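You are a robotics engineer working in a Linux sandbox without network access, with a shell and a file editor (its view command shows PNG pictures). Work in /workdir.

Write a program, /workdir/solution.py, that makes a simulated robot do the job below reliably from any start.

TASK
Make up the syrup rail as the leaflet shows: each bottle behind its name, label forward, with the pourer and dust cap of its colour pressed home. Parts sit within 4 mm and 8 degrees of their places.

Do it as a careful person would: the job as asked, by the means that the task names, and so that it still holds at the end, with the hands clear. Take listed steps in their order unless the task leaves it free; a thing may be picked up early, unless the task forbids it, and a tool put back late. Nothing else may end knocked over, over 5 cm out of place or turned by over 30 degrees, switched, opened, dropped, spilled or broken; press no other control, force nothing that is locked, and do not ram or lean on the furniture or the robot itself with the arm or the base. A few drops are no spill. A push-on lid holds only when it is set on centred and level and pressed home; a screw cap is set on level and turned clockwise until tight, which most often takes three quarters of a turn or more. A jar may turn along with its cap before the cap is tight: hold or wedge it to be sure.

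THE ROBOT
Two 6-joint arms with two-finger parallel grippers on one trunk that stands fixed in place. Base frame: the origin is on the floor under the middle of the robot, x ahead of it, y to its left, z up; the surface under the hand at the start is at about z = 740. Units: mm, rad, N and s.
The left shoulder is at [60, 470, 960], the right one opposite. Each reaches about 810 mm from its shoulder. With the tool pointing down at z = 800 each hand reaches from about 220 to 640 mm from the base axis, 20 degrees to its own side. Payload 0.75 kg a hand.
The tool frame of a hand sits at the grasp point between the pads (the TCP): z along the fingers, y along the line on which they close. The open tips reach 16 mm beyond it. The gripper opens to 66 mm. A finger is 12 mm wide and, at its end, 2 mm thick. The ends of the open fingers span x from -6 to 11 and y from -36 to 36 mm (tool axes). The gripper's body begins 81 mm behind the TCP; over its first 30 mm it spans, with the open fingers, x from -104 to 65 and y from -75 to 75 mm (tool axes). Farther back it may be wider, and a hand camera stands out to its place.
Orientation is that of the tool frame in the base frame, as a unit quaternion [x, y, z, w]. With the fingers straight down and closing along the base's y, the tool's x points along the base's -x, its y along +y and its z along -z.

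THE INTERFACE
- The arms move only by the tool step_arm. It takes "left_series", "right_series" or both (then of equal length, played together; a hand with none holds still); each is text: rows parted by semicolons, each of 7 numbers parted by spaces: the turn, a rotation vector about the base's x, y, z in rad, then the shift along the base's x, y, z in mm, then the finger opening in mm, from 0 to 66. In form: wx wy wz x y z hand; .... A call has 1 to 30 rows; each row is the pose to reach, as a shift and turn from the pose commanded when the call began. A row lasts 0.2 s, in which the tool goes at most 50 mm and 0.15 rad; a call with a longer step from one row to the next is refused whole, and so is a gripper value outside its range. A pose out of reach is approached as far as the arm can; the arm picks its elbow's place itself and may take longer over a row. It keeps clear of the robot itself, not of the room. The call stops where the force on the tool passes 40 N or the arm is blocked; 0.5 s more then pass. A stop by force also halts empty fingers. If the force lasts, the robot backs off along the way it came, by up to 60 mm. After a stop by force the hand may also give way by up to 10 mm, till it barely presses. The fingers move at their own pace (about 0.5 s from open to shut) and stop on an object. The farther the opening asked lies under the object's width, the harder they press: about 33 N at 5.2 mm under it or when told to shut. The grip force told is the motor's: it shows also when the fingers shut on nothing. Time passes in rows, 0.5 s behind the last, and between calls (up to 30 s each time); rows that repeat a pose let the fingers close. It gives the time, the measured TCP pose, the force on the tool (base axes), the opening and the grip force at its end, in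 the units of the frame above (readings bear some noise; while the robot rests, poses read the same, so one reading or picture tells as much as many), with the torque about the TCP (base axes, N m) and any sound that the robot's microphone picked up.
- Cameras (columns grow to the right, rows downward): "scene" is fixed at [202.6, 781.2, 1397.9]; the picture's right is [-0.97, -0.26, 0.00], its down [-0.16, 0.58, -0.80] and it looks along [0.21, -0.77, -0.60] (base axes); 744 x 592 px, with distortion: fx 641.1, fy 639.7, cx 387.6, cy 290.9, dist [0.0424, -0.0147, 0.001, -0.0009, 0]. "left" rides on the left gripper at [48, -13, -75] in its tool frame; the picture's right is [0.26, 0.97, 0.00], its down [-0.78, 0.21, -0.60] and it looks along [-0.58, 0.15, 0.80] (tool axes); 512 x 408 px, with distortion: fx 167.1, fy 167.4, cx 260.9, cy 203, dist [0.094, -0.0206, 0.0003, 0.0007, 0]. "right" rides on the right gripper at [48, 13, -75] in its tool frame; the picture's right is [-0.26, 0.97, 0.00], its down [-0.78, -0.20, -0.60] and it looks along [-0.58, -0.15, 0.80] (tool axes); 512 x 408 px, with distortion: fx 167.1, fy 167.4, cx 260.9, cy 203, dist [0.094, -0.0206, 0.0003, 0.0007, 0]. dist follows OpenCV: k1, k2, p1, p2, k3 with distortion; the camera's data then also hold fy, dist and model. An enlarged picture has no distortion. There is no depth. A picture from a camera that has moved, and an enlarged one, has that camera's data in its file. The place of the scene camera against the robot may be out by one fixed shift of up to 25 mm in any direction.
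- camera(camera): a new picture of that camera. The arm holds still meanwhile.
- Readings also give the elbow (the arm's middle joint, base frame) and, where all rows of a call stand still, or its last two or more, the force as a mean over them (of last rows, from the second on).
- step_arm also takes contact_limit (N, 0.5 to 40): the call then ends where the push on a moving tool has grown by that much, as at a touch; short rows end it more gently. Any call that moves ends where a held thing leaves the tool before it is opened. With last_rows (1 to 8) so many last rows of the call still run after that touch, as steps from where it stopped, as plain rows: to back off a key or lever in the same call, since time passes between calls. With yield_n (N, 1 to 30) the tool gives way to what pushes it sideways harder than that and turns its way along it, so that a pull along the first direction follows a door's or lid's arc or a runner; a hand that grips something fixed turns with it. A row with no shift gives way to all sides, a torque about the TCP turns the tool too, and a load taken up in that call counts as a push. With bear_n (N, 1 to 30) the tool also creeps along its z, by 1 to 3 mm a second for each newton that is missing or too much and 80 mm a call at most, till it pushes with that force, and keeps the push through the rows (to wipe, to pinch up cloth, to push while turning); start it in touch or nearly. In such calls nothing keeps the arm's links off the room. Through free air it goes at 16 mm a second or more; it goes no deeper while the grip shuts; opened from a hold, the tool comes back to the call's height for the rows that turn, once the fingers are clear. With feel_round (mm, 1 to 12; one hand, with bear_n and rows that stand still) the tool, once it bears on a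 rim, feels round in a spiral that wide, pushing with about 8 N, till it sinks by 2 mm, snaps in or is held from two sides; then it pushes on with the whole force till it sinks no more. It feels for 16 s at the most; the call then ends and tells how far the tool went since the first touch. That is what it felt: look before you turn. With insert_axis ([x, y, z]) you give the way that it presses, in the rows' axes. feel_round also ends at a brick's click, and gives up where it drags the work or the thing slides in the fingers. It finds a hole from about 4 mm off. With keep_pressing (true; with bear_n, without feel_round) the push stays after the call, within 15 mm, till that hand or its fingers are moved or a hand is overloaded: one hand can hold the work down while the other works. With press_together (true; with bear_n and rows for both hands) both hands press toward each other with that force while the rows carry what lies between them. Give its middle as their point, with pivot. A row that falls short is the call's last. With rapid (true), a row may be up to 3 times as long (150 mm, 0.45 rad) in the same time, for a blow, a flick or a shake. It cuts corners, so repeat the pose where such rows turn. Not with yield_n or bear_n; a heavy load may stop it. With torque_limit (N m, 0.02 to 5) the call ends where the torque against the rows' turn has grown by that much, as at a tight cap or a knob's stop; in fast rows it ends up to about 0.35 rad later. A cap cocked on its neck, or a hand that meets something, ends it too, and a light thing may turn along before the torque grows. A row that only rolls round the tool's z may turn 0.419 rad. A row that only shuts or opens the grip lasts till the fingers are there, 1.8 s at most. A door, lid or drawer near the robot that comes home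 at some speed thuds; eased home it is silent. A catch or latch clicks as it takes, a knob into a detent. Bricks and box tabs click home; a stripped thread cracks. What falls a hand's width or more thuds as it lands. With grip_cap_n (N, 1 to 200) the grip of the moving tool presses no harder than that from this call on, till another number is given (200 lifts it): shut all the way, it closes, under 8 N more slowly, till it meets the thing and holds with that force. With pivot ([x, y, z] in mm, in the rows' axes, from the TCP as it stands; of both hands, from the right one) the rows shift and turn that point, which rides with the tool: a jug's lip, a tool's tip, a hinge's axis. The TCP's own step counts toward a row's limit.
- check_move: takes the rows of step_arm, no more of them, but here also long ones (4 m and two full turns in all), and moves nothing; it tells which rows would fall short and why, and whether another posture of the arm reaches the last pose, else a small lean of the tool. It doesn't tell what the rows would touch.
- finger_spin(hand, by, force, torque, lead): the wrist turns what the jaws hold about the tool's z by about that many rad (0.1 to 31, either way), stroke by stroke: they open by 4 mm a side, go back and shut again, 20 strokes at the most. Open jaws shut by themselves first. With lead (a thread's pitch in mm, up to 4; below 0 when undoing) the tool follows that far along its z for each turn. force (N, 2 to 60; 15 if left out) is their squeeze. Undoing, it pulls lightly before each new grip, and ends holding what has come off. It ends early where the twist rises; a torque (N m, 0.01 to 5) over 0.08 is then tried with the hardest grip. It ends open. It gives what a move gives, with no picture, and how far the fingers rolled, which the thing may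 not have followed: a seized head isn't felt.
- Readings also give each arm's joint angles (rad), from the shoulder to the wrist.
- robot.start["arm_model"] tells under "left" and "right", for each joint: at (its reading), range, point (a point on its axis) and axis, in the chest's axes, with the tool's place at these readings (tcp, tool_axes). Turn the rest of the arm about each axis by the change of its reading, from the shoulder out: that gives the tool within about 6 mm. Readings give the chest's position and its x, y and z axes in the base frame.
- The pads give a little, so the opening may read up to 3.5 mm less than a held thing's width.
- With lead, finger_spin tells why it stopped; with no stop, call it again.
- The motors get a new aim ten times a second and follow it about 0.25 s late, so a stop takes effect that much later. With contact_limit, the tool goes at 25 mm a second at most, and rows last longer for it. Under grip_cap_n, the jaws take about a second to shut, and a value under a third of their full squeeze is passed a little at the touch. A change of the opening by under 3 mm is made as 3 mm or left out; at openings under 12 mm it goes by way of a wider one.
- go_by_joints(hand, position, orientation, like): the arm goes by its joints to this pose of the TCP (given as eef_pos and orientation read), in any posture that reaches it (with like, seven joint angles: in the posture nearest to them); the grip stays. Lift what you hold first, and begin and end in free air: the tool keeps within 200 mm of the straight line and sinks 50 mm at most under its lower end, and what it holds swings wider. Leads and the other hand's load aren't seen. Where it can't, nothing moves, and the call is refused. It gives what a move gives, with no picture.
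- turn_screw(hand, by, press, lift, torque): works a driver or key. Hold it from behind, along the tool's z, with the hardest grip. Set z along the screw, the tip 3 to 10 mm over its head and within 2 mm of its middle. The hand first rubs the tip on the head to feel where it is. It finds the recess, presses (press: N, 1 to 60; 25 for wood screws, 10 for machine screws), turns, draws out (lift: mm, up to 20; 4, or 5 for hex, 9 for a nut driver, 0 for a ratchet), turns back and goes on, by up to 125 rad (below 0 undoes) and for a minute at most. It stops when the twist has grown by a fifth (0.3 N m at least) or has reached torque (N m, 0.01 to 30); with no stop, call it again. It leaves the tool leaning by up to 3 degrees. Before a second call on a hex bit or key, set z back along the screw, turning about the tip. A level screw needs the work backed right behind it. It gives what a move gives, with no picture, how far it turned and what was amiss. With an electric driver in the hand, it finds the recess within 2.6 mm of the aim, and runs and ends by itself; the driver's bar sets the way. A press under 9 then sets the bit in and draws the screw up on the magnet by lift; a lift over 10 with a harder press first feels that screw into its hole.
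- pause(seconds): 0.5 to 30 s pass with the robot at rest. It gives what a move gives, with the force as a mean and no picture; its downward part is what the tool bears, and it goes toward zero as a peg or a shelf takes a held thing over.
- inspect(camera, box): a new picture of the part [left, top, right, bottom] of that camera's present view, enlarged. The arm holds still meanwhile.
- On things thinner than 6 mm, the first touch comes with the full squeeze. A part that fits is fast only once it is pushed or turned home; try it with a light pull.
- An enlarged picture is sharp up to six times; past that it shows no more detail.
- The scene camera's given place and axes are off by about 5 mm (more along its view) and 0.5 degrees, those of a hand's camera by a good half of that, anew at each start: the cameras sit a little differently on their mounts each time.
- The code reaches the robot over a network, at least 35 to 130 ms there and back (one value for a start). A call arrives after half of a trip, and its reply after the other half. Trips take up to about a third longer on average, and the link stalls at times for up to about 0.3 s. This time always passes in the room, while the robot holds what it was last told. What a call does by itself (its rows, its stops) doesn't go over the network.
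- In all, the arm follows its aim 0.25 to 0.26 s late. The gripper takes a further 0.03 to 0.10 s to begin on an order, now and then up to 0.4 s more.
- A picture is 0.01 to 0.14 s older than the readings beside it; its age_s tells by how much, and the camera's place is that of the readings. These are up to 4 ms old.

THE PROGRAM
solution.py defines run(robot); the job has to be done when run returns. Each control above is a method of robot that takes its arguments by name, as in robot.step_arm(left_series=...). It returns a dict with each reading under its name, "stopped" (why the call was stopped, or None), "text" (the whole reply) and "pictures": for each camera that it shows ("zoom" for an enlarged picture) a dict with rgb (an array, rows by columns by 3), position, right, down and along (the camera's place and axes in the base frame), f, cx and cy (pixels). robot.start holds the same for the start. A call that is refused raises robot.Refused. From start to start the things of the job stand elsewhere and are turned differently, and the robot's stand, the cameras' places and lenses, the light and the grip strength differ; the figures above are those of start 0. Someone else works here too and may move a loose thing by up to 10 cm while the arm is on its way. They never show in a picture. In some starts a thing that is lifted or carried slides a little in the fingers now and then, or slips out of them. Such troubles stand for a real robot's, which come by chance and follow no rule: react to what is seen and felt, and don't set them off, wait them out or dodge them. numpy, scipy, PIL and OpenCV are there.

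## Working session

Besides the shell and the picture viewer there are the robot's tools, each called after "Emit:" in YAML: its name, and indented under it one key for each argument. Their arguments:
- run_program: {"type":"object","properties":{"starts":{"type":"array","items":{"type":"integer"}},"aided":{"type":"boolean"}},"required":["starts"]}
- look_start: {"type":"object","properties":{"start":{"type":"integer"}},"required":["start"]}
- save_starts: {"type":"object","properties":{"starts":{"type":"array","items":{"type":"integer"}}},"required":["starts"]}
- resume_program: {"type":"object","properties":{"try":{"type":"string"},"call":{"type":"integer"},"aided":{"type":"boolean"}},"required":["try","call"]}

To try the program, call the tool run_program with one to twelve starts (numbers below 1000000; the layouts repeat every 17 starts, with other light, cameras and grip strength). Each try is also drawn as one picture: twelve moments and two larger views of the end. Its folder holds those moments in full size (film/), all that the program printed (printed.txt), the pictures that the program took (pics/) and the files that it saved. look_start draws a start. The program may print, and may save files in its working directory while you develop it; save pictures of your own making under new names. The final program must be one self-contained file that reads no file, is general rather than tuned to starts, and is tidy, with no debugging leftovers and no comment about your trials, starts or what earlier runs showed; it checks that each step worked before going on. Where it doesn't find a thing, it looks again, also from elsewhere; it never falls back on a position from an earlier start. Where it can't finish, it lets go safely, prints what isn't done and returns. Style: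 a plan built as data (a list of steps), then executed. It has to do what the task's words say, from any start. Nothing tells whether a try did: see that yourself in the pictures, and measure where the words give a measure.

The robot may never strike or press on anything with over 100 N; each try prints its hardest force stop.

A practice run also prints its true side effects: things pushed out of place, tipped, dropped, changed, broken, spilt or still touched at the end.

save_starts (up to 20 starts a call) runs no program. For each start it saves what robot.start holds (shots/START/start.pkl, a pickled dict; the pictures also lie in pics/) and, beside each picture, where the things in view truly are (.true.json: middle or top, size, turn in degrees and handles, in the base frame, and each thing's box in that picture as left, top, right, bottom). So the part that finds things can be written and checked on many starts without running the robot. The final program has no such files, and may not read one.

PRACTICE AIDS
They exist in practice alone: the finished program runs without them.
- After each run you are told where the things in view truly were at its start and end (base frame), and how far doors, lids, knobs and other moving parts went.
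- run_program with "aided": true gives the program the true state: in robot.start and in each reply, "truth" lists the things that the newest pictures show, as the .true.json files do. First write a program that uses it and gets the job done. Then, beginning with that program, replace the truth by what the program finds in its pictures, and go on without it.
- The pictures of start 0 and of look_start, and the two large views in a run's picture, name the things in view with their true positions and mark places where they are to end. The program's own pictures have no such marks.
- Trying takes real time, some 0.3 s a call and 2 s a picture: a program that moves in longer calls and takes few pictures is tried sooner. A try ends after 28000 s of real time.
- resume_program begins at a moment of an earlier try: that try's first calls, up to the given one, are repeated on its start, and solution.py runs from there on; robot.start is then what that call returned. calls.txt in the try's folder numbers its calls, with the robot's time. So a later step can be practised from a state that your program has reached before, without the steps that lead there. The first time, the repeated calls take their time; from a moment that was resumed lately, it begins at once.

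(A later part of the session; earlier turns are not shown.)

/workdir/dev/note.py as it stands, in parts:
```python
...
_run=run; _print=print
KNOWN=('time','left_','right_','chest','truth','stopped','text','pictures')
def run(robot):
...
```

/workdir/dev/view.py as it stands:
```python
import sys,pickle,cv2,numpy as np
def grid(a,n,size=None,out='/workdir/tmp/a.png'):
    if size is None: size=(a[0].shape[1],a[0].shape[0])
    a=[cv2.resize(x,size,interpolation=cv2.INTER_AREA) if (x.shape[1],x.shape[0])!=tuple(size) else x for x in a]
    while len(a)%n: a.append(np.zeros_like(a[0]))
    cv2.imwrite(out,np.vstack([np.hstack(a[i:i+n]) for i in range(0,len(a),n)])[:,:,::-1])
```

```bash
cd /workdir && cat src/e_plan.py src/f_find.py
```

```text
# ---------------------------------------------------------------- planning

BODY = ((-822, -900, -14), (178, 900, 946))
FINGER_BALLS = [(x, y, z, r) for xs, y, z, r in (((-1, 6), 1, 14.5, 1.5), ((-3, 6), 3, 6, 3), ((-5.5, 6.5), 6, -4, 5),
                                                ((-8, 7), 11, -18, 8), ((-12, 10), 15, -35, 11),
                                                ((-17, 14), 18, -55, 13)) for x in xs]
BODY_BALLS = [(x, y, -88, 23) for x in (-20, 10) for y in (-58, -29, 0, 29, 58)] + [
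    (35, 0, -108, 22), (-12, 0, -125, 42), (-55, 0, -120, 28), (-92, 0, -117, 36), (0, 0, -165, 42), (0, 0, -200, 42)]


def hand_balls(hand, opening):
    """Balls that fill the hand, as rows of x, y, z and radius in the tool's frame."""
    finger = np.array(FINGER_BALLS) + [0, opening / 2, 0, 0]
    return np.vstack([finger, finger * [1, -1, 1, 1], BODY_BALLS, (50, 14 * SIDE[hand], -89, 20)])


def part_balls(shape, pose):
    balls = []
    for low, high, radius in shape.rods:
        size = min(radius, (high - low) / 2, 10)
        heights = np.linspace(low + size, high - size, int((high - low) / 22) + 2)
        for centre in ring(8 if radius > size else 1) * (radius - size):
            balls += [np.r_[apply(pose, centre + UP * z), size + 1] for z in heights]
    return np.array(balls)


class Space:
    """What one arm has to keep clear of: the table, the robot, things, and zones given by two corners."""

    def __init__(self, hand, things, zones):
        self.hand = hand
        self.boxes = [(inverse(thing.pose @ frame(thing.shape.middle)), thing.shape.size / 2)
                      for thing in things if not isinstance(thing, Part)]
        self.boxes += [(frame(-np.add(low, high) / 2), np.subtract(high, low) / 2) for low, high in [BODY] + zones]
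        rods = [np.r_[apply(thing.pose, UP * (low + high) / 2), thing.pose[:3, 2], radius, (high - low) / 2]
                for thing in things if isinstance(thing, Part) for low, high, radius in thing.shape.rods]
        rods += [np.r_[SHOULDER[h], UP, 100, 70] for h in HANDS]
        rods.append(np.r_[150, 560 * SIDE[hand], 1250, UP, 230, 230])
        self.rods = np.array(rods)

    def distance(self, points):
        """From points to the nearest thing other than the table."""
        flat = points.reshape(-1, 3)
        middle = (flat.min(0) + flat.max(0)) / 2
        rods = self.rods[(np.abs(self.rods[:, :3] - middle) - (flat.max(0) - middle)).max(1)
                         < norm(self.rods[:, 6:]) + 90]
        along = flat @ rods[:, 3:6].T - (rods[:, :3] * rods[:, 3:6]).sum(1)
        square = (flat ** 2).sum(1)[:, None] - 2 * flat @ rods[:, :3].T + (rods[:, :3] ** 2).sum(1)
        out, beyond = np.sqrt(np.maximum(square - along ** 2, 0)) - rods[:, 6], np.abs(along) - rods[:, 7]
        nearest = np.where((out > 0) & (beyond > 0), np.hypot(out, beyond), np.maximum(out, beyond)).min(1, initial=90)
        for pose, half in self.boxes:
            if norm(np.maximum(np.abs(apply(pose, middle)) - half, 0)) > norm(flat.max(0) - middle) + 90:
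                continue
            beyond = np.abs(apply(pose, flat)) - half
            nearest = np.minimum(nearest, norm(np.maximum(beyond, 0)) + np.minimum(beyond.max(1), 0))
        return nearest.reshape(points.shape[:-1])

    def room(self, q, balls):
        """The least clearance in each posture; the fingertips may come close to what lies under them."""
        tool, points, _ = chain(self.hand, q)
        elbow, wrist = points[:, 2:3], points[:, 3:4]
        centres = np.concatenate([apply(tool, balls[:, :3]), wrist + (elbow - wrist) * np.c_[[0.2, 0.4, 0.6]]], 1)
        radii = np.r_[balls[:, 3], [42] * 3]
        centres[..., 2] += np.where(radii < 4, 8, 0)
        return (np.minimum(self.distance(centres), centres[..., 2] - TABLE) - radii).min(1)

    def route(self, start, goal, balls, upright=None):
        """A short list of postures from start to goal; upright is a tool direction to keep up."""
        hand = self.hand
        ends = forward(hand, np.array([start, goal]))
        poses = forward(hand, start + np.c_[[0, 0.2, 0.4, 0.6, 0.8, 1]] * (goal - start))
        if upright is not None:
            for pose in poses:
                pose[:3, :3] = swing(pose[:3, :3] @ upright, UP) @ pose[:3, :3]
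        inward = -level(heading(poses[:, :3, 3] - SHOULDER[hand]))
        ahead = np.array([-1.0, 0, 0])
        nodes = solve(hand, np.vstack([shifted(poses, UP * up + away) for up in (0, 35, 80, 130, 190)
                                       for away in (0, inward * 60, inward * 140, inward * -70, ahead * 90)]))
        nodes = nodes[usable(nodes)]
        end_room = self.room(np.array([start, goal]), balls)
        for margin in (20, 9):
            def clear(q):
                tools = forward(hand, q)
                needed = end_room - 1.5 + 0.15 * norm(tools[:, None, :3, 3] - ends[:, :3, 3])
                fine = self.room(q, balls) > np.minimum(needed.min(1), margin)
                return fine if upright is None else fine & (tools[:, 2, :3] @ upright > np.cos(0.2))

            path = shortest(hand, np.vstack([start, goal, nodes[clear(nodes)]]), clear)
            if path is not None:
                return path
        raise Trouble("no clear way was found")


def shortest(hand, nodes, clear):
    """The cheapest way from the first node to the second, checking only the edges that it needs."""
    places = forward(hand, nodes)[:, :3, 3]
    lengths = norm(places[:, None] - places) + 90 * np.abs(nodes[:, None] - nodes).max(2)
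    costs, checked = lengths + 40, set()
    for _ in range(2500):
        total, before = dijkstra(costs, indices=1, return_predecessors=True)
        if total[0] > 1e5:
            break
        path = [0]
        while path[-1] != 1:
            path.append(before[path[-1]])
        for i, j in zip(path, path[1:]):
            if (i, j) not in checked:
                shares = np.linspace(0, 1, int(lengths[i, j] / 14) + 3)[1:-1, None]
                if not clear(nodes[i] + shares * (nodes[j] - nodes[i])).all():
                    costs[i, j] = costs[j, i] = 1e6
                    break
                checked.add((i, j))
        else:
            return nodes[path[1:]]
    return None


SPINS = 24
SPUN = frame(0 * UP, turn(2, np.arange(SPINS) * 2 * np.pi / SPINS))
STANDOFF, LIFT, LEG_COST = 60.0, 20.0, 4.0


def backed(tool, by):
    return tool @ frame(-UP * by)


def hold_costs(space, tools, opening, sink):
    """How awkward it is to come to each tool pose with open fingers and to lift there; inf where it can't be done."""
    stages = np.array([tools, backed(tools, STANDOFF / 2), backed(tools, STANDOFF), shifted(tools, UP * (sink + LIFT))])
    q = solve(space.hand, stages)
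    with np.errstate(invalid="ignore"):
        fine = usable(q, 0.03).all(0) & (np.abs(q - q[0]).max((0, -1)) < 0.8) & (tools[..., 2, 2] < 0.1)
    costs = np.full(fine.shape, np.inf)
    if fine.any():
        q = q[:, fine]
        room = space.room(q.reshape(-1, 6), hand_balls(space.hand, opening)).reshape(4, -1).min(0)
        ends = np.maximum(1 - np.minimum(q - JOINT_LOW, JOINT_HIGH - q) / 0.3, 0) ** 2
        strain = 1.5 * ends.sum(2).max(0) + 3 * np.maximum(1 - q[0, :, 2], 0) + 0.15 * np.abs(q[0][:, [3, 5]]).sum(1)
        costs[fine] = np.where(room > 3, strain + np.maximum(18 - room, 0) ** 2 / 45, np.inf)
    return costs


def placing(pose, held, tool, keyed):
    """The tool pose nearest to tool that brings a held part to pose; keyed, in its turn about its axis too."""
    axes = swing(tool[:3, :3] @ held[:3, 2], pose[:3, 2]) @ tool[:3, :3]
    if keyed:
        axes = pose[:3, :3] @ held[:3, :3].T
    return frame(pose[:3, 3] - axes @ held[:3, 3], axes)


class Itinerary:
    """The cheapest way of a part to its home: in one hold, or set down on the way and taken anew.

    stops: pairs of a place where it may be set down and what that costs.
    """

    def __init__(self, part, spaces, stops):
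        self.part, self.spaces = part, spaces
        self.places = [Place(part.pose, sink=part.place.sink), part.home] + [place for place, _ in stops]
        tolls = np.array([np.inf, np.inf] + [toll for _, toll in stops])
        self.holds = list(itertools.product(spaces, part.kind.grips))
        self.costs = np.stack([self.costs_at(place) for place in self.places], 1)
        costs = self.costs if part.kind is BOTTLES else self.costs.min(2, keepdims=True)
        steps = np.arange(costs.shape[2])
        costs = costs[:, :, (steps[:, None] + steps) % len(steps)]
        extras = LEG_COST + np.array([grip.cost for _, grip in self.holds])[:, None]
        self.onward = np.full((len(self.places), len(steps)), np.inf)
        for _ in range(4):
            self.onward[1, 0] = 0.0
            carried = extras + (costs + self.onward[:, None]).min((1, 3))
            self.onward = tolls[:, None] + (costs + carried[:, None, :, None]).min((0, 2))
        self.onward[1, 0] = 0.0
        totals = self.costs[:, 0] + carried
        hold, spin = np.unravel_index(totals.argmin(), totals.shape)
        self.cost, (self.hand, self.grip) = totals[hold, spin], self.holds[hold]
        self.held = inverse(SPUN[spin] @ self.grip.tool)

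    def costs_at(self, place):
        grips = self.part.kind.grips
        tools = place.pose @ SPUN @ np.array([grip.tool for grip in grips])[:, None]
        openings = np.array([grip.opening for grip in grips])
        costs = np.zeros((len(self.spaces), len(grips), SPINS))
        for (k, space), opening in itertools.product(enumerate(self.spaces.values()), set(openings)):
            costs[k, openings == opening] = hold_costs(space, tools[openings == opening], opening, place.sink)
        return costs.reshape(-1, SPINS)

    def next_stop(self, held, failed):
        """The best place for the part as it now lies in the hand, and its pose there; None if there is none."""
        best = (np.inf, None)
        for place, onward in sorted(zip(self.places, self.onward), key=lambda entry: entry[1].min()):
            if onward.min() < best[0] and place not in failed:
                poses = place.pose @ SPUN
                totals = onward + hold_costs(self.spaces[self.hand], poses @ inverse(held), self.grip.opening, place.sink)
                if totals.min() < best[0]:
                    best = (totals.min(), (place, poses[totals.argmin()]))
        return best[1]

# ---------------------------------------------------------------- finding things

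CELL, TABLE_DEPTH = 4.0, 580.0
FIELD = np.stack(np.meshgrid(np.arange(180, 860, CELL), np.arange(-760, 760, CELL), [0.0], indexing="ij"), -1)[:, :, 0]


def on_field(image, points):
    index = np.clip((points[..., :2] - FIELD[0, 0, :2]) / CELL + 0.5, 0, np.array(image.shape) - 1).astype(int)
    return image[index[..., 0], index[..., 1]]


def from_above(views, heights, measure, without=(), top=None):
    """A measure of the colour all over the field at some heights: its mean over the views, 0 where unseen.

    With top, only what is seen against the white table counts.
    """
    points = FIELD + UP * (TABLE + np.reshape(heights, (-1, 1, 1, 1)))
    total, count = 0.0, 0.3
    for view in views:
        pixels = view.pixels(points)
        shown = view.at(~view.hidden(without), pixels)
        if top is not None:
            behind = view.eye + (points - view.eye) * (view.eye[2] - TABLE) / np.maximum(view.eye[2] - points[..., 2:], 1)
            shown &= (on_field(top, behind) > 0) & (top > 0)
        total, count = total + shown * view.at(measure(view.rgb), pixels), count + shown
    return np.float32(total / count)


def blurred(image, width):
    return cv2.GaussianBlur(image, (0, 0), width / CELL)


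def peaks(image, least, spacing):
    """The field's points where an image is highest, best first."""
    image, found = image.copy(), []
    while image.max() > least and len(found) < 16:
        found.append(FIELD[np.unravel_index(image.argmax(), image.shape)] + UP * TABLE)
        image[norm(FIELD[..., :2] - found[-1][:2]) < spacing] = least
    return found


def flat(pose, height):
    """The same pose set level at a height."""
    return frame(np.r_[pose[:2, 3], height], turn(2, heading(pose[:3, 0])))


def bar_guesses(image, size, slant=42, allowed=True, bare_behind=True):
    """Likely poses of a bar that lies across the table and is high in the image, the likeliest first."""
    (length, width), guesses = np.array(size[:2]) / 2, []
    span = np.arange(-62, 63) * CELL
    window = np.stack(np.meshgrid(span, span, [0.0], indexing="ij"), -1)[:, :, 0]
    for yaw in np.radians(np.arange(-slant, slant + 1, 3) - 90):
        x, y, _ = np.moveaxis(window @ turn(2, yaw), -1, 0)
        within, beyond, beside = np.abs(x) < length, np.abs(np.abs(x) - length - 20) < 14, np.abs(y) < width
        areas = (within & beside, within & (np.abs(y - width - 18) < 12), within & (np.abs(y + width + 22) < 12), beyond & beside)
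        bar, back, front, ends = (cv2.filter2D(image, -1, np.float32(a / a.sum()), borderType=cv2.BORDER_CONSTANT) for a in areas)
        score = np.where(allowed, 2.2 * bar - 1.5 * (np.maximum(back, front) if bare_behind else front) - 0.7 * ends, -9)
        i = np.unravel_index(score.argmax(), score.shape)
        guesses.append((score[i], frame(FIELD[i] + UP * TABLE, turn(2, yaw))))
    guesses.sort(key=lambda guess: -guess[0])
    return [pose for k, (_, pose) in enumerate(guesses)
            if all(norm(pose[:3, 3] - other[:3, 3]) > 30 for _, other in guesses[:k])][:3]


def find_holder(views, shape, without, least):
    """The pose of the rail or the block, or None."""
    height = shape.size[2]
    for guess in bar_guesses(from_above(views, height, darkness, without)[0], shape.size):
        guess = shifted(guess, UP * height)
        near = sorted((view for view in views if view.at(~view.blind, view.pixels(guess[:3, 3]))),
                      key=lambda view: norm(view.eye - guess[:3, 3]))[:4]
        fits = []
        for view in near:
            blind = view.hidden(without)
            fit = Fit(view, shape, guess, (30, 0.1), search=35, blind=blind)
            fits += [fit] + [Fit(view, shape, fit.pose @ frame(hole), (10, 0.05), search=8, blind=blind) for hole in shape.holes[[1, 3]]]
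        fits = [fit for fit in fits if fit.match > least and fit.seen > 0.45]
        if fits:
            return flat(max(fits, key=lambda fit: fit.match * fit.seen ** 0.3).pose, TABLE + height)
    return None


def find_top(views):
    """How far each point of the field lies inside the white table's edge."""
    white = cv2.erode(np.uint8(from_above(views, 0, darkness)[0] < -0.4), np.ones((5, 5), np.uint8))
    _, labels, stats, _ = cv2.connectedComponentsWithStats(white)
    cells = np.argwhere(labels == 1 + stats[1:, 4].argmax())[:, ::-1]
    back = cells[:, 1].min() + TABLE_DEPTH / CELL
    top = np.zeros_like(white)
    cv2.fillConvexPoly(top, cv2.convexHull(np.int32(np.r_[cells, [[cells[:, 0].min(), back], [cells[:, 0].max(), back]]])), 1)
    return cv2.distanceTransform(top, cv2.DIST_L2, 3) * CELL


def find_leaflet(views, without, top):
    """The pose of the leaflet, which stands on the far half of the table."""
    cream = from_above(views, 0, creaminess, without, top)[0]
    depth = FIELD[..., 0] - FIELD[top > 0][:, 0].min()
    allowed = (np.abs(depth - 400) < 90) & (top > 60) & (np.abs(FIELD[..., 1]) < 350)
    return bar_guesses(cream, (LEAFLET.size[0], 50), 21, allowed, False)[0] @ frame([0, -30, 0]) @ LEAFLET.lean


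def bottle_guesses(views, without, top):
    return peaks(blurred(from_above(views, (15, 45, 75), darkness, without, top).mean(0), 14), 0.3, 48)


def agreed(fits):
    """The place on which fits from several views agree."""
    weights = [np.linalg.inv(np.linalg.inv(fit.weight)[:3, :3] + 4 * np.eye(3)) for fit in fits]
    return np.linalg.solve(sum(weights), sum(w @ fit.pose[:3, 3] for w, fit in zip(weights, fits)))


def read_label(fits, colour):
    """How much of a label of this colour shows on a fitted bottle, its heading and the doubt of that."""
    angles, evidence = np.radians(np.arange(360)), np.zeros(360)
    for fit in fits:
        view, normals = fit.view, level(angles) @ swing(UP, fit.pose[:3, 2]).T
        points = fit.pose[:3, 3] + 25 * normals + np.multiply.outer([42, 45, 58, 75, 79], fit.pose[:3, 2])[:, None]
        across = view.eye - fit.pose[:3, 3]
        across -= fit.pose[:3, 2] * (across @ fit.pose[:3, 2])
        facing = (unit(across - 25 * normals) * normals).sum(1)
        pixels = view.pixels(points)
        shown = view.at(fit.open, pixels)
        share = (tinted(view.at(view.rgb, pixels), colour) & shown).sum(0) / np.maximum(shown.sum(0), 1)
        evidence += np.clip(facing - 0.25, 0, 1) * (shown.sum(0) > 1) * (2 * share - 1) * view.scale(points[2, 0])
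    scores = (np.abs(wrap(angles[:, None] - angles)) < LABEL_SPAN) @ evidence
    scale = np.abs(evidence).max() + 1e-6
    best = angles[scores.argmax()]
    misses = wrap(angles[scores >= scores.max() - 0.8 * scale] - best)
    return np.maximum(evidence, 0).sum() / scale, best + (misses.max() + misses.min()) / 2, np.ptp(misses) / 2 + 0.01


def recognise(view, part, places, blind):
    """The score, place and pose of the best of some ways in which a part may rest in the middle of a view."""
    look = DARK if part.kind is BOTTLES else TINT
    shows = (darkness(view.rgb) > 0 if look == DARK else tinted(view.rgb, part.colour)) & ~blind
    count, labels, stats, centres = cv2.connectedComponentsWithStats(np.uint8(shows))
    if count < 2:
        return 0.0, None, None
    label = 1 + (stats[1:, 4] / (1 + (norm(centres[1:] - view.size / 2) / 100) ** 2)).argmax()
    shows, tries = labels == label, []

    def overlap(pose):
        model = view.paint(part.shape, pose, look) & ~blind
        return (model & shows).sum() / (model | shows).sum()

    for place in places:
        pose = place.pose
        for _ in range(3):
            model = np.argwhere(view.paint(part.shape, pose, look) & ~blind)
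            if len(model):
                a, b = view.ground([model.mean(0)[::-1], centres[label]], apply(pose, part.shape.middle)[2])
                pose = shifted(pose, b - a)
        if place.base is None or norm(pose[:3, 3] - place.pose[:3, 3]) < 15:
            tries.append((overlap(pose), place, pose))
    results = [(0.0, None, None)]
    for _, place, pose in sorted(tries, key=lambda entry: -entry[0])[:8]:
        fit = Fit(view, part.shape, pose, (5, 5, 2.5, 0.03, 0.03, 0.15), part.colour, 3, blind, place.sunk)
        results.append((min(overlap(fit.pose), 0.9) * fit.match, place, fit.pose))
    return max(results, key=lambda result: result[0])
```

```bash
cd /workdir && cat src/g_bench.py; cat dev/pics.py dev/u.py
```

```text
# ---------------------------------------------------------------- the bench

PARK = (300, 500, 1080, 0.0, 0.1)
LOOKOUTS = [(410, 110, 1040, -0.2, 0.0), (470, 330, 1040, -1.2, 0.0), (540, 470, 1040, -1.9, 0.0),
            (540, 370, 1040, 0.1, 0.0), (450, 140, 1040, 1.3, 0.0), (310, 250, 1040, 0.0, 0.0)]
LOOKOUT_SHIFTS = [(0, 0, 0, 0, 0), (-40, 60, -20, 0.5, 0.2), (30, -40, -10, -0.4, 0.25)]
RAIL_VIEWS = [(-40, 110, 985, -0.6, 0.4), (-60, 0, 975, -0.3, 0.75), (-110, 40, 1000, -1.2, 0.5),
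              (-150, 60, 975, -0.1, 1.0), (-90, 200, 1000, -1.5, 0.35)]
UNSEEN = ((200, -800, 700), (1100, 800, 890))
HEADINGS = np.arange(24) * np.pi / 12


def posture(hand, x, y, z, yaw, tilt, about=(0, 0)):
    """Joint angles for a pose given for the left hand, mirrored for the right."""
    k = -SIDE[hand]
    return solve(hand, frame([about[0] + x, about[1] + k * y, z], tool_axes(k * yaw, tilt)))


class Bench:
    """What is known of the things on the table, and the arms that look at them."""

    def __init__(self, robot):
        self.arms = {hand: Arm(robot, hand) for hand in HANDS}
        self.rail, self.block = Thing("rail", RAIL), Thing("pourer block", BLOCK)
        self.leaflet = Thing("leaflet", LEAFLET)
        self.top, self.zones, self.views, self.parts = None, [], [], []
        facing = turn(2, -np.pi / 2)
        self.holes = {BOTTLES: [Place(frame(hole - UP * RAIL.depth, facing), self.rail, RAIL.depth, RAIL.depth) for hole in RAIL.holes],
                      POURERS: [Place(frame(hole - UP * BLOCK.depth), self.block, BLOCK.depth, 19.5) for hole in BLOCK.holes],
                      CAPS: []}
        for colour, well in zip(SYRUPS, self.holes[BOTTLES]):
            bottle = Part(BOTTLES, colour, Place(well.local, self.rail, well.sink, well.sunk))
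            pourer = Part(POURERS, colour, Place(frame(UP * 120), bottle, 20, 19.5))
            self.parts += [bottle, pourer, Part(CAPS, colour, Place(frame(UP * 41), pourer, 27))]

    def things(self, *but):
        return [thing for thing in [self.rail, self.block, self.leaflet] + self.parts
                if thing.pose is not None and thing not in but]

    def missing(self, kind):
        return [part for part in self.parts if part.kind is kind and not part.sure]

    def space(self, hand, *but):
        unseen = not self.rail.sure or any(part not in but for part in self.missing(BOTTLES))
        return Space(hand, self.things(*but), self.zones + [UNSEEN] * unseen)

    # ---- going about

    def travel(self, arm, goal, part=None, held=None):
        """Takes an arm to a posture by a clear way, with the other arm parked."""
        self.park(self.arms[HANDS[arm.hand == "left"]])
        balls = hand_balls(arm.hand, arm.opening if part is None else arm.gap)
        if part is not None:
            balls = np.vstack([balls, part_balls(part.shape, held)])
        upright = held[:3, 2] if part is not None and part.kind is BOTTLES and part.upright else None
        arm.follow(self.space(arm.hand, part).route(arm.joints, goal, balls, upright))

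    def park(self, arm):
        goal = posture(arm.hand, *PARK)
        if np.abs(arm.joints - goal).max() > 0.15:
            arm.follow(self.space(arm.hand).route(arm.joints, goal, hand_balls(arm.hand, arm.opening)))

    def free(self, arm, q):
        return usable(q) and self.space(arm.hand).room(q[None], hand_balls(arm.hand, arm.opening))[0] > 15

    def face(self, point, side=None, reach=150, but=()):
        """Brings a hand to where its camera sees a point freely, if need be from one side; gives its arm."""
        tools = backed(frame(point, tool_axes(HEADINGS[:, None], [0, 0.3, 0.6, 0.9])).reshape(-1, 4, 4), reach)
        best = (np.inf, None, None)
        for hand, arm in self.arms.items():
            q = solve(hand, tools)
            q = q[usable(q, 0.05)]
            if not len(q):
                continue
            sights = (forward(hand, q) @ arm.mount)[:, :3, 3] - point
            rays = point + UP * 10 + sights[:, None] * np.linspace(0.15, 0.9, 12)[:, None]
            blocked = np.maximum(18 - Space(hand, self.things(*but), []).distance(rays).min(1), 0)
            costs = (np.abs(q - arm.joints).max(1) + 0.2 * blocked + 1.5 * (np.abs(arm.joints - posture(hand, *PARK)).max() < 0.15)
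                     + 4 * np.abs(unit(sights)[:, 2] - (0.85 if side is None else 0.7)))
            if side is not None:
                costs += 5 * np.abs(wrap(heading(sights) - side))
            costs[self.space(hand).room(q, hand_balls(hand, 66)) < 22] = np.inf
            if costs.min() < best[0]:
                best = (costs.min(), arm, q[costs.argmin()])
        _, arm, q = best
        if arm is not None:
            arm.opening = 66
            self.travel(arm, q)
        return arm

    def tour(self, shift):
        views = []
        for hand, arm in self.arms.items():
            arm.opening = 66
            for lookout in LOOKOUTS:
                q = posture(hand, *np.add(lookout, shift))
                if self.free(arm, q):
                    self.travel(arm, q)
                    views.append(arm.look())
        return views

    # ---- the first look

    def start(self):
        """Looks over the table with both hands and measures how the arms and cameras are off."""
        shots = []
        for arm in self.arms.values():
            self.park(arm)
        for hand, arm in self.arms.items():
            mounts = []
            for shift in LOOKOUT_SHIFTS:
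                for k, lookout in enumerate(LOOKOUTS):
                    arm.opening = 34 + 7 * (k % 3)
                    self.travel(arm, posture(hand, *np.add(lookout, shift)))
                    if not mounts:
                        arm.balance()
                    mounts.append(arm.find_fingers())
                    arm.grip(66)
                    shots.append((arm, arm.reading, arm.look()))
                    if self.rail.pose is None:
                        self.rail.pose = find_holder([shots[-1][2]], RAIL, (), 0.8)
                if self.rail.pose is not None:
                    break
            else:
                raise Trouble("the rail was not found")
            arm.mount[:3, 3] = np.median([pose[:3, 3] for _, pose in sorted(mounts, key=lambda m: -m[0])[:4]], 0)
            arm.opening = 20
            for lookout in RAIL_VIEWS:
                q = posture(hand, *lookout, about=self.rail.pose[:2, 3])
                if self.free(arm, q):
                    self.travel(arm, q)
                    shots.append((arm, arm.reading, arm.look()))
        self.calibrate(shots)
        self.views = [view for _, _, view in shots]
        self.top = find_top(self.views)
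        self.leaflet.pose = find_leaflet(self.views, [self.rail], self.top)
        self.rail.sure = self.leaflet.sure = True
        (front, right, _), (_, left, _) = FIELD[self.top > 0].min(0), FIELD[self.top > 0].max(0)
        self.zones = [((front + 520, -1200, 700), (1400, 1200, 1600)), ((0, left + 40, 700), (1400, 1200, 900)),
                      ((0, -1200, 700), (1400, right - 40, 900))]

    def calibrate(self, shots):
        sightings = []
        for arm, reading, view in shots:
            view.pose = forward(arm.hand, reading) @ arm.mount
            fit = Fit(view, RAIL, self.rail.pose, (40, 0.1), search=50)
            if fit.match > 0.75 and fit.seen > 0.3:
                sightings.append(sighting(arm.hand, reading, fit))
        self.rail.pose, errors = calibrate(self.arms, sightings, self.rail.pose)
        for hand, arm in self.arms.items():
            arm.offsets = errors[hand][:6]
            arm.mount = frame(0 * UP, rot(errors[hand][6:])) @ arm.mount
        for arm, reading, view in shots:
            view.pose = forward(arm.hand, reading + arm.offsets) @ arm.mount

    # ---- finding what is missing

    def locate(self):
        """Finds every thing that is not surely placed: near where it was, then from more and more lookouts."""
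        for shift in [None] + LOOKOUT_SHIFTS:
            lost = [thing for thing in [self.rail, self.block] + self.parts if not thing.sure]
            if not lost:
                return
            views, self.views = self.views or (self.look_around(lost) if shift is None else self.tour(shift)), []
            if views:
                self.find_holders(views)
                self.find_bottles(views)
                for colour in self.colours_by_side(views):
                    self.find_small(views, *colour)
        lost = [thing.name for thing in [self.rail] + self.parts if not thing.sure]
        if lost:
            raise Trouble("not found: " + ", ".join(lost))

    def look_around(self, lost):
        views = []
        for thing in [thing for thing in lost if thing.pose is not None][:3]:
            for side in (2.0, np.pi, -2.0):
                arm = self.face(np.r_[thing.middle[:2], TABLE + 40], side, 230, lost)
                views += [arm.look()] if arm else []
        return views

    def known(self, *but):
        return [thing for thing in self.things(*but) if thing.sure]

    def find_holders(self, views):
        for holder, least in ((self.rail, 0.7), (self.block, 0.6)):
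            load = [part for part in self.parts if self.carrier(part) is holder]
            pose = None if holder.sure else find_holder(views, holder.shape, self.known(*load), least)
            if pose is not None:
                for part in load:
                    part.pose = pose @ inverse(holder.pose) @ part.pose
                holder.pose, holder.sure = pose, True

    def carrier(self, part):
        base = part.place and part.place.base
        return self.carrier(base) if isinstance(base, Part) else base

    def vacant(self, kind, part=None):
        """The holes of the rail or the block that hold no other part."""
        return [place for place in self.holes[kind] if place.base.sure and all(
            norm(other.pose[:3, 3] - place.pose[:3, 3]) > 20 for other in self.known(part) if isinstance(other, Part))]

    def rests(self, part, point):
        """The ways in which a part may be resting near a point."""
        places = [place for place in self.vacant(part.kind, part) if norm(place.pose[:2, 3] - point[:2]) < 25]
        if part.kind is not BOTTLES and part.home.base.seated and norm(part.home.pose[:2, 3] - point[:2]) < 25:
            places.append(part.home)
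        return places or [part.kind.standing(point)] + [part.kind.lying(point, yaw) for yaw in HEADINGS]

    def find_bottles(self, views):
        if not self.missing(BOTTLES):
            return
        known, found = self.known(), []
        guesses = [Thing("", BOTTLE, self.rests(self.missing(BOTTLES)[0], point)[0].pose)
                   for point in bottle_guesses(views, known, self.top)]
        for guess in guesses:
            others = [thing for thing in guesses + known if thing is not guess and thing.shape is BOTTLE]
            fits = [Fit(view, BOTTLE, guess.pose, (10, 10, 2, 0.01, 0.01, 0.01), search=14, blind=view.hidden(others))
                    for view in views if norm(view.eye - guess.middle) < 650]
            fits = [fit for fit in fits if fit.match > 0.75 and fit.seen > 0.4]
            if len(fits) >= 2 + (len(views) > 8):
                guess.pose = frame(np.r_[agreed(fits)[:2], guess.pose[2, 3]])
                found.append((guess, fits))
        found.sort(key=lambda entry: -max(read_label(entry[1], colour)[0] for colour in HUES))
        for k, (guess, fits) in enumerate(found):
            self.name_bottle(guess, fits, [other for other, _ in found[k + 1:]])
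        for part in self.missing(BOTTLES):
            for point in peaks(blurred(from_above(views, 25, darkness, self.known(), self.top)[0], 14), 0.5, 90)[:2]:
                if not part.sure and on_field(self.top, point) > 30:
                    self.identify([part], point + UP * 25, 260)

    def name_bottle(self, guess, fits, others):
        """Tells a bottle by its label, from further sides where none shows; the last one needs no label."""
        for side in (0, 0.9, -0.9, None):
            wanted = self.missing(BOTTLES)
            if not wanted:
                return
            (amount, yaw, doubt), part = max(((read_label(fits, part.colour), part) for part in wanted), key=lambda entry: entry[0])
            if amount > 3 or (len(wanted) == 1 and not others):
                pose = guess.pose @ frame(0 * UP, turn(2, yaw))
                part.rest(self.rests(part, pose[:3, 3])[0], pose)
                part.doubt = doubt
                return
            arm = side is not None and self.face(guess.middle, yaw + side, 200)
            if arm:
                view = arm.look(guess.envelope(20))
                fit = Fit(view, BOTTLE, guess.pose, (6, 6, 2, 0.01, 0.01, 0.01), search=10)
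                fits = fits + [fit] * (fit.match > 0.5)

    def colours_by_side(self, views):
        """Pairs of a colour that is missing and the spots where it shows, from right to left."""
        spots = []
        for colour in {part.colour for part in self.missing(POURERS) + self.missing(CAPS)}:
            without = [thing for thing in self.known(self.block) if thing.shape in (RAIL, BOTTLE, LEAFLET) or thing.colour == colour]
            layers = from_above(views, (10, 28), lambda rgb: tinted(rgb, colour), without, self.top)
            points = peaks(np.maximum(*(blurred(layer, 5) for layer in layers)), 0.12, 40)[:4]
            spots += [(rank > 1, point[1], colour, point) for rank, point in enumerate(points)]
        return [spot[2:] for spot in sorted(spots, key=lambda spot: spot[:2])]

    def find_small(self, views, colour, point):
        wanted = [part for part in self.missing(POURERS) + self.missing(CAPS) if part.colour == colour]
        if wanted:
            self.identify(wanted, point + UP * 15, 150)

    def identify(self, parts, point, reach):
        """Takes a close look at a point, and places that of the parts which shows there."""
        arm = self.face(point, reach=reach, but=parts + [self.block])
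        if arm is None:
            return
        view = arm.look(point + np.array(list(itertools.product((-0.25, 0.25), repeat=3))) * reach)
        blind = view.hidden([thing for thing in self.known(self.block, self.leaflet)
                             if thing.shape in (RAIL, BOTTLE) or thing.colour == parts[0].colour])
        (score, place, pose), part = max(((recognise(view, part, self.rests(part, point), blind), part) for part in parts),
                                         key=lambda entry: entry[0][0])
        note("identify", part.name, round(score, 2), view=view, shapes=[(part.shape, pose)] if place else [])
        if score > 0.5:
            part.rest(place, pose)
            part.doubt = np.pi

    def glance(self, arm):
        """Checks in a wide picture that the loose things in view still stand where they stood."""
        view = arm.look()
        for thing in self.things(self.leaflet):
            small = thing.shape in (POURER, CAP)
            if not view.faces(thing.middle) or norm(thing.middle - view.eye) > 450 or (isinstance(thing, Part) and thing.place.base):
                continue
            blind = view.hidden([other for other in self.things(thing, self.leaflet) if isinstance(other, Part)
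                                 and (not isinstance(thing, Part) or norm(other.middle - view.eye) < norm(thing.middle - view.eye) + 30)], 5)
            if small:
                model = view.paint(thing.shape, thing.pose, TINT, int(1 + 6 * view.scale(thing.middle)))
                area = view.paint(thing.shape, thing.pose, TINT).sum()
                inside = view.at(~blind, view.pixels(thing.envelope(8))).all()
                share = (tinted(view.rgb, thing.colour) & model).sum() / max(area, 1) if inside and area > 30 else 1
                gone = share < 0.2
            else:
                fit = Fit(view, thing.shape, thing.pose, (5, 0.01), search=7, blind=blind)
                share = fit.match
                gone = fit.seen > 0.5 and (fit.match < 0.45 or norm(fit.pose[:2, 3] - thing.pose[:2, 3]) > 15)
            if gone:
                note("gone", thing.name, round(share, 2), view=view, shapes=[(thing.shape, thing.pose)])
                thing.sure = False
        moved = [thing.name for thing in self.things() if not thing.sure]
        if moved:
            raise Trouble("moved: " + ", ".join(moved))
import sys; sys.path.insert(0,'/workdir/dev')
from view import *
import glob
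a=[]; d=None
for x in sys.argv[1:]:
    if '_' in x: d=x
    else: a.append(cv2.imread(f'/workdir/runs/{d}/n{int(x):03d}.jpg')[:,:,::-1])
grid(a,min(4,len(a)),(480,383))
import sys,json,pickle,glob,time
sys.path.insert(0,'/workdir/dev')
for f in sorted(glob.glob('/workdir/src/*.py')): exec(compile(open(f).read(),f,'exec'))
from view import grid
np.set_printoptions(suppress=True,linewidth=190,precision=2)
def lastlog(k=-1): return pickle.load(open(sorted(glob.glob('/workdir/runs/*/log.pkl'))[k],'rb'))
def draw(view,fits=(),z=1,txt=None):
    im=np.clip(view.rgb*215,0,255).astype(np.uint8); im[view.blind]=im[view.blind]//2+np.uint8([40,0,40]); im=cv2.resize(im,None,fx=z,fy=z,interpolation=cv2.INTER_CUBIC)
    for f in fits:
        if isinstance(f,tuple):
            for p in view.trace(*f)[1]:
                if np.abs(p).max()<5000: cv2.circle(im,tuple(((p+.5)*z*8-4).astype(int)),4,(0,200,255),-1,cv2.LINE_AA,3)
        elif hasattr(f,'last'):
            _,px,n,lk,m,t=f.last
            for p,mm,tt in zip(px,m,t): cv2.circle(im,tuple(((p+.5)*z*8-4).astype(int)),6,(0,255,0) if tt>.25 and abs(mm)<f.slack else (255,0,0),-1,cv2.LINE_AA,3)
    if txt:
        for c,w in(((0,0,0),3),((255,255,0),1)): cv2.putText(im,txt,(4,16),0,.55,c,w)
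    return im
def mkview(l):
    b=np.percentile((l['pic']['rgb'][::4,::4]/l['cast']).min(2),90); v=View(l['pic'],l['pose'],l['cast']*max(b,130))
    v.blind=v.paint(Fingers(l['gap']),l['tool'],grow=int(3+v.focal[0]/150)); return v
def show(L,n=4,size=(448,357),blind=False):
    a=[]
    for l in L:
        im=np.ascontiguousarray((draw(mkview(l)) if blind else l['pic']['rgb'])[::-1,::-1])
        for c,w in(((0,0,0),3),((255,255,0),1)): cv2.putText(im,l['name']+' f%d'%l['pic']['f'],(4,16),0,.55,c,w)
        a.append(im)
    grid(a,n,size)
def survey(f):
    V,rail,T,C=pickle.load(open(f,'rb')); out=[]
    for d in V:
        v=View.__new__(View); v.__dict__=dict(d,rgb=d['rgb'].astype(np.float32)); out.append(v)
    r=T['bottle rail']; W=rail@inverse(frame(np.r_[r['centre'][:2],772],turn(2,np.radians(r['yaw']))))
    for t in T.values(): t['c']=apply(W,t['centre']); t['y']=np.radians(t['yaw'])+heading(W[:3,0])
    return out,rail,T
```

```bash
cd /workdir && sed -i "s/'text','pictures')/'text','pictures','stops so far')/" dev/note.py && grep -v "stops so far" runs/018_start0/log.txt | cut -c1-130 | head -70; python3 dev/pics.py 018_start0 17 18 19 26
```

```text
4 REPLY None {"left joints allow a turn about the tool's z of": [2.793, -3.142]} ["left joints allow a turn about the tool's z of:
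8 REPLY None {"right joints allow a turn about the tool's z of": [3.142, -2.793]} ["right joints allow a turn about the tool's z o
13 REPLY None {"left joints allow a turn about the tool's z of": [3.665, -2.443]} ["left joints allow a turn about the tool's z of
15 REPLY None {"left joints allow a turn about the tool's z of": [3.665, -2.443]} ["left joints allow a turn about the tool's z of
19 REPLY None {"left joints allow a turn about the tool's z of": [2.094, -3.84]} ["left joints allow a turn about the tool's z of:
20 REPLY None {"left joints allow a turn about the tool's z of": [2.094, -3.84]} ["left joints allow a turn about the tool's z of:
23 REPLY None {"left joints allow a turn about the tool's z of": [1.047, -4.887]} ["left joints allow a turn about the tool's z of
24 REPLY None {"left joints allow a turn about the tool's z of": [1.047, -4.887]} ["left joints allow a turn about the tool's z of
30 REPLY None {"left joints allow a turn about the tool's z of": [3.316, -2.618]} ["left joints allow a turn about the tool's z of
31 REPLY None {"left joints allow a turn about the tool's z of": [3.316, -2.618]} ["left joints allow a turn about the tool's z of
34 REPLY None {"left joints allow a turn about the tool's z of": [5.061, -1.047]} ["left joints allow a turn about the tool's z of
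36 REPLY None {"left joints allow a turn about the tool's z of": [5.061, -1.047]} ["left joints allow a turn about the tool's z of
40 REPLY None {"left joints allow a turn about the tool's z of": [3.665, -2.269]} ["left joints allow a turn about the tool's z of
41 REPLY None {"left joints allow a turn about the tool's z of": [3.665, -2.269]} ["left joints allow a turn about the tool's z of
44 REPLY None {"left joints allow a turn about the tool's z of": [2.967, -2.967]} ["left joints allow a turn about the tool's z of
46 REPLY None {"left joints allow a turn about the tool's z of": [4.014, -1.92]} ["left joints allow a turn about the tool's z of:
50 REPLY None {"left joints allow a turn about the tool's z of": [2.443, -3.665]} ["left joints allow a turn about the tool's z of
54 REPLY None {"left joints allow a turn about the tool's z of": [4.887, -1.047]} ["left joints allow a turn about the tool's z of
60 REPLY None {"left joints allow a turn about the tool's z of": [1.745, -4.189]} ["left joints allow a turn about the tool's z of
64 REPLY None {"left joints allow a turn about the tool's z of": [2.793, -3.142]} ["left joints allow a turn about the tool's z of
69 REPLY None {"right joints allow a turn about the tool's z of": [2.443, -3.665]} ["right joints allow a turn about the tool's z 
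70 REPLY None {"right joints allow a turn about the tool's z of": [2.443, -3.665]} ["right joints allow a turn about the tool's z 
74 REPLY None {"right joints allow a turn about the tool's z of": [3.84, -2.094]} ["right joints allow a turn about the tool's z o
75 REPLY None {"right joints allow a turn about the tool's z of": [3.84, -2.094]} ["right joints allow a turn about the tool's z o
78 REPLY None {"right joints allow a turn about the tool's z of": [4.887, -1.047]} ["right joints allow a turn about the tool's z 
79 REPLY None {"right joints allow a turn about the tool's z of": [4.887, -1.047]} ["right joints allow a turn about the tool's z 
84 REPLY None {"right joints allow a turn about the tool's z of": [2.618, -3.316]} ["right joints allow a turn about the tool's z 
86 REPLY None {"right joints allow a turn about the tool's z of": [2.618, -3.316]} ["right joints allow a turn about the tool's z 
90 REPLY None {"right joints allow a turn about the tool's z of": [1.047, -5.061]} ["right joints allow a turn about the tool's z 
91 REPLY None {"right joints allow a turn about the tool's z of": [1.047, -5.061]} ["right joints allow a turn about the tool's z 
95 REPLY None {"right joints allow a turn about the tool's z of": [2.269, -3.665]} ["right joints allow a turn about the tool's z 
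96 REPLY None {"right joints allow a turn about the tool's z of": [2.269, -3.665]} ["right joints allow a turn about the tool's z 
100 REPLY None {"right joints allow a turn about the tool's z of": [2.618, -3.316]} ["right joints allow a turn about the tool's z
102 REPLY None {"right joints allow a turn about the tool's z of": [2.094, -3.84]} ["right joints allow a turn about the tool's z 
105 REPLY None {"right joints allow a turn about the tool's z of": [3.316, -2.793]} ["right joints allow a turn about the tool's z
109 REPLY None {"right joints allow a turn about the tool's z of": [1.396, -4.712]} ["right joints allow a turn about the tool's z
114 REPLY None {"right joints allow a turn about the tool's z of": [3.84, -2.094]} ["right joints allow a turn about the tool's z 
114 Done: find the rail and measure the arms 
145 REPLY None {"right joints allow a turn about the tool's z of": [4.712, -1.396]} ["right joints allow a turn about the tool's z
145 identify red pourer 0.84 #1
147 REPLY None {"right joints allow a turn about the tool's z of": [4.538, -1.571]} ["right joints allow a turn about the tool's z
147 identify green pourer 0.82 #2
150 REPLY None {"right joints allow a turn about the tool's z of": [4.712, -1.396]} ["right joints allow a turn about the tool's z
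150 identify blue pourer 0.8 #3
152 REPLY None {"right joints allow a turn about the tool's z of": [4.538, -1.396]} ["right joints allow a turn about the tool's z
152 identify purple pourer 0.76 #4
154 REPLY None {"right joints allow a turn about the tool's z of": [4.363, -1.571]} ["right joints allow a turn about the tool's z
154 identify yellow pourer 0.78 #5
156 REPLY None {"right joints allow a turn about the tool's z of": [4.014, -1.92]} ["right joints allow a turn about the tool's z 
156 identify red dust cap 0.9 #6
159 REPLY None {"right joints allow a turn about the tool's z of": [4.014, -1.92]} ["right joints allow a turn about the tool's z 
159 identify blue dust cap 0.9 #7
161 REPLY None {"right joints allow a turn about the tool's z of": [4.363, -1.745]} ["right joints allow a turn about the tool's z
161 identify green dust cap 0.9 #8
168 REPLY None {"right joints allow a turn about the tool's z of": [3.142, -2.793]} ["right joints allow a turn about the tool's z
172 REPLY None {"left joints allow a turn about the tool's z of": [2.094, -3.84]} ["left joints allow a turn about the tool's z of
172 identify purple dust cap 0.9 #9
174 REPLY None {"left joints allow a turn about the tool's z of": [1.92, -4.014]} ["left joints allow a turn about the tool's z of
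174 identify yellow dust cap 0.9 #10
174 Done: find the parts 
174 LEG mint bottle right 0.75 9.7 
180 REPLY None {"left joints allow a turn about the tool's z of": [2.967, -3.142]} ["left joints allow a turn about the tool's z o
186 REPLY None {"right joints allow a turn about the tool's z of": [5.236, -0.698]} ["right joints allow a turn about the tool's z
187 REPLY None {"right joints allow a turn about the tool's z of": [5.236, -0.698]} ["right joints allow a turn about the tool's z
187 rest mint bottle 0.99 0.91 [-2.6  1.7  0.2] #11
187 label 81 [-2.5  6.1  3.6] 
189 REPLY None {"right joints allow a turn about the tool's z of": [5.236, -0.698]} ["right joints allow a turn about the tool's z
189 rest mint bottle 0.82 0.85 [-0.1 -0.2 -0.2] #12
189 label 78 [ 6.5 16.1  3.6] 
191 REPLY None {"right joints allow a turn about the tool's z of": [5.236, -0.698]} ["right joints allow a turn about the tool's z
```

View /workdir/tmp/a.png

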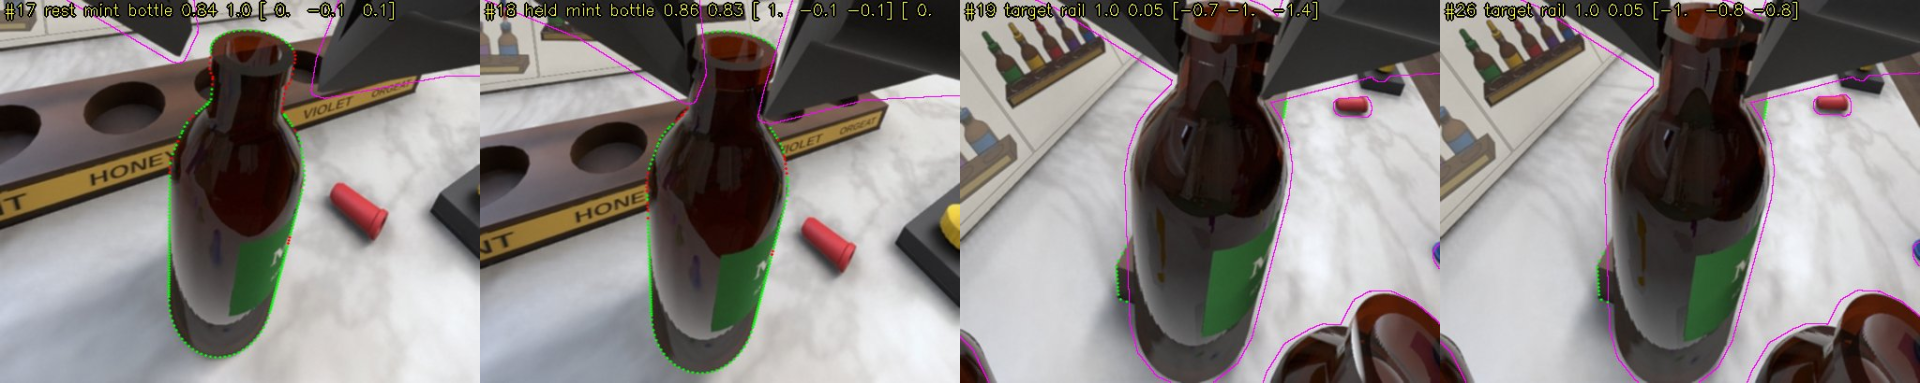

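```bash
cd /workdir && grep -v "REPLY" runs/018_start0/log.txt | cut -c1-110 | tail -32; cat runs/018_start0/printed.txt | tail -12
```

```text
354 stop table [396. 140. 740.] 1.0 
358 held mint bottle 0.85 0.82 [ 1.2 -0.2 -1.1] [-0.1 -0.1  0. ] #49
358 label 25 [1.4 1.1 1.6] 
361 down [ 1.4 -1.6  1.9] [-2.1  0.8 -0.9] 
364 rest mint bottle 0.83 1.0 [ 0.1  0.8 -0.1] #50
364 label 26 [1.4 1.1 1.1] 
364 LEG mint bottle left 0.5 4.4 
370 rest mint bottle 0.82 1.0 [-0.3 -0.1  0.2] #51
370 label 27 [-0.   1.1  1.1] 
372 rest mint bottle 0.85 1.0 [-0.3 -0.  -0.3] #52
372 label 27 [-0.   1.1  1.1] 
378 grip mint bottle left 0.5 25.0 [-0.5 -0.3 -0.5] 
380 held mint bottle 0.51 0.83 [ 4.1 -0.4  5.7] [-0.7  0.7  0.4] #53
380 held mint bottle 0.58 0.83 [ 6.9 -0.2  9. ] [-0.6  0.2  0.3] #54
380 label 15 [-0.1  1.1  1.1] 
380 stop home [519. 234. 750.] 1.0 
383 target rail 1.0 0.17 [-0.5 -1.  -1.7] #55
385 held mint bottle 0.82 0.86 [10.6 -0.2 16.4] [-0.1  0.1  0. ] #56
385 label 26 [-1.5  1.6  1.1] 
394 enter [ 0.7 -4.7  2.1] [ 7.6 -3.7 17.4] 
396 held mint bottle 0.71 0.86 [12.4 -0.4 18.6] [-0.2  1.4  0.1] #57
396 label 26 [0.3 1.1 1.6] 
404 enter [ -0.5   0.5 -10.6] [ 3.1 -0.9  4.2] 
405 down [ 0.1 -0.8 -0.1] [-2.5  0.2 -1.9] 
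409 rest mint bottle 0.45 1.0 [ 0.3  1.5 -3.4] #58
409 TROUBLE the mint bottle is not where it was 
425 identify mint bottle 0.02 #59
485 identify mint bottle 0.01 #60
489 identify mint bottle 0.0 #61
548 identify mint bottle 0.01 #62
591 identify mint bottle 0.02 #63
591 END real 556 cpu 75 
the rail is not where it was
the rail is not where it was
the rail is not where it was
the rail is not where it was
the rail is not where it was
the mint bottle is not where it was
Stopped, because not found: mint bottle. Not done: stand each bottle behind its name; press the pourers into the bottles; press the dust caps onto the pourers; take the hands clear
```

```bash
cd /workdir && python3 dev/pics.py 018_start10 93 102 111 113
```

```text
(no output)
```

View /workdir/tmp/a.png

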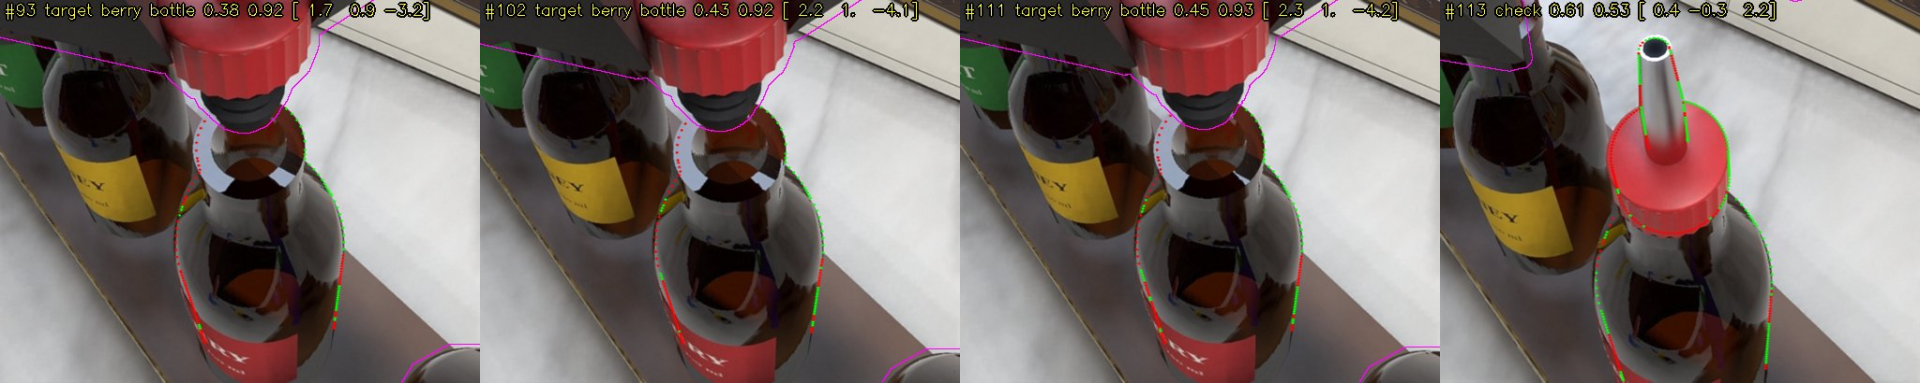

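```bash
cd /workdir && python3 dev/pics.py 018_start0 52 53 54 55 56 57 58 59
```

```text
(no output)
```

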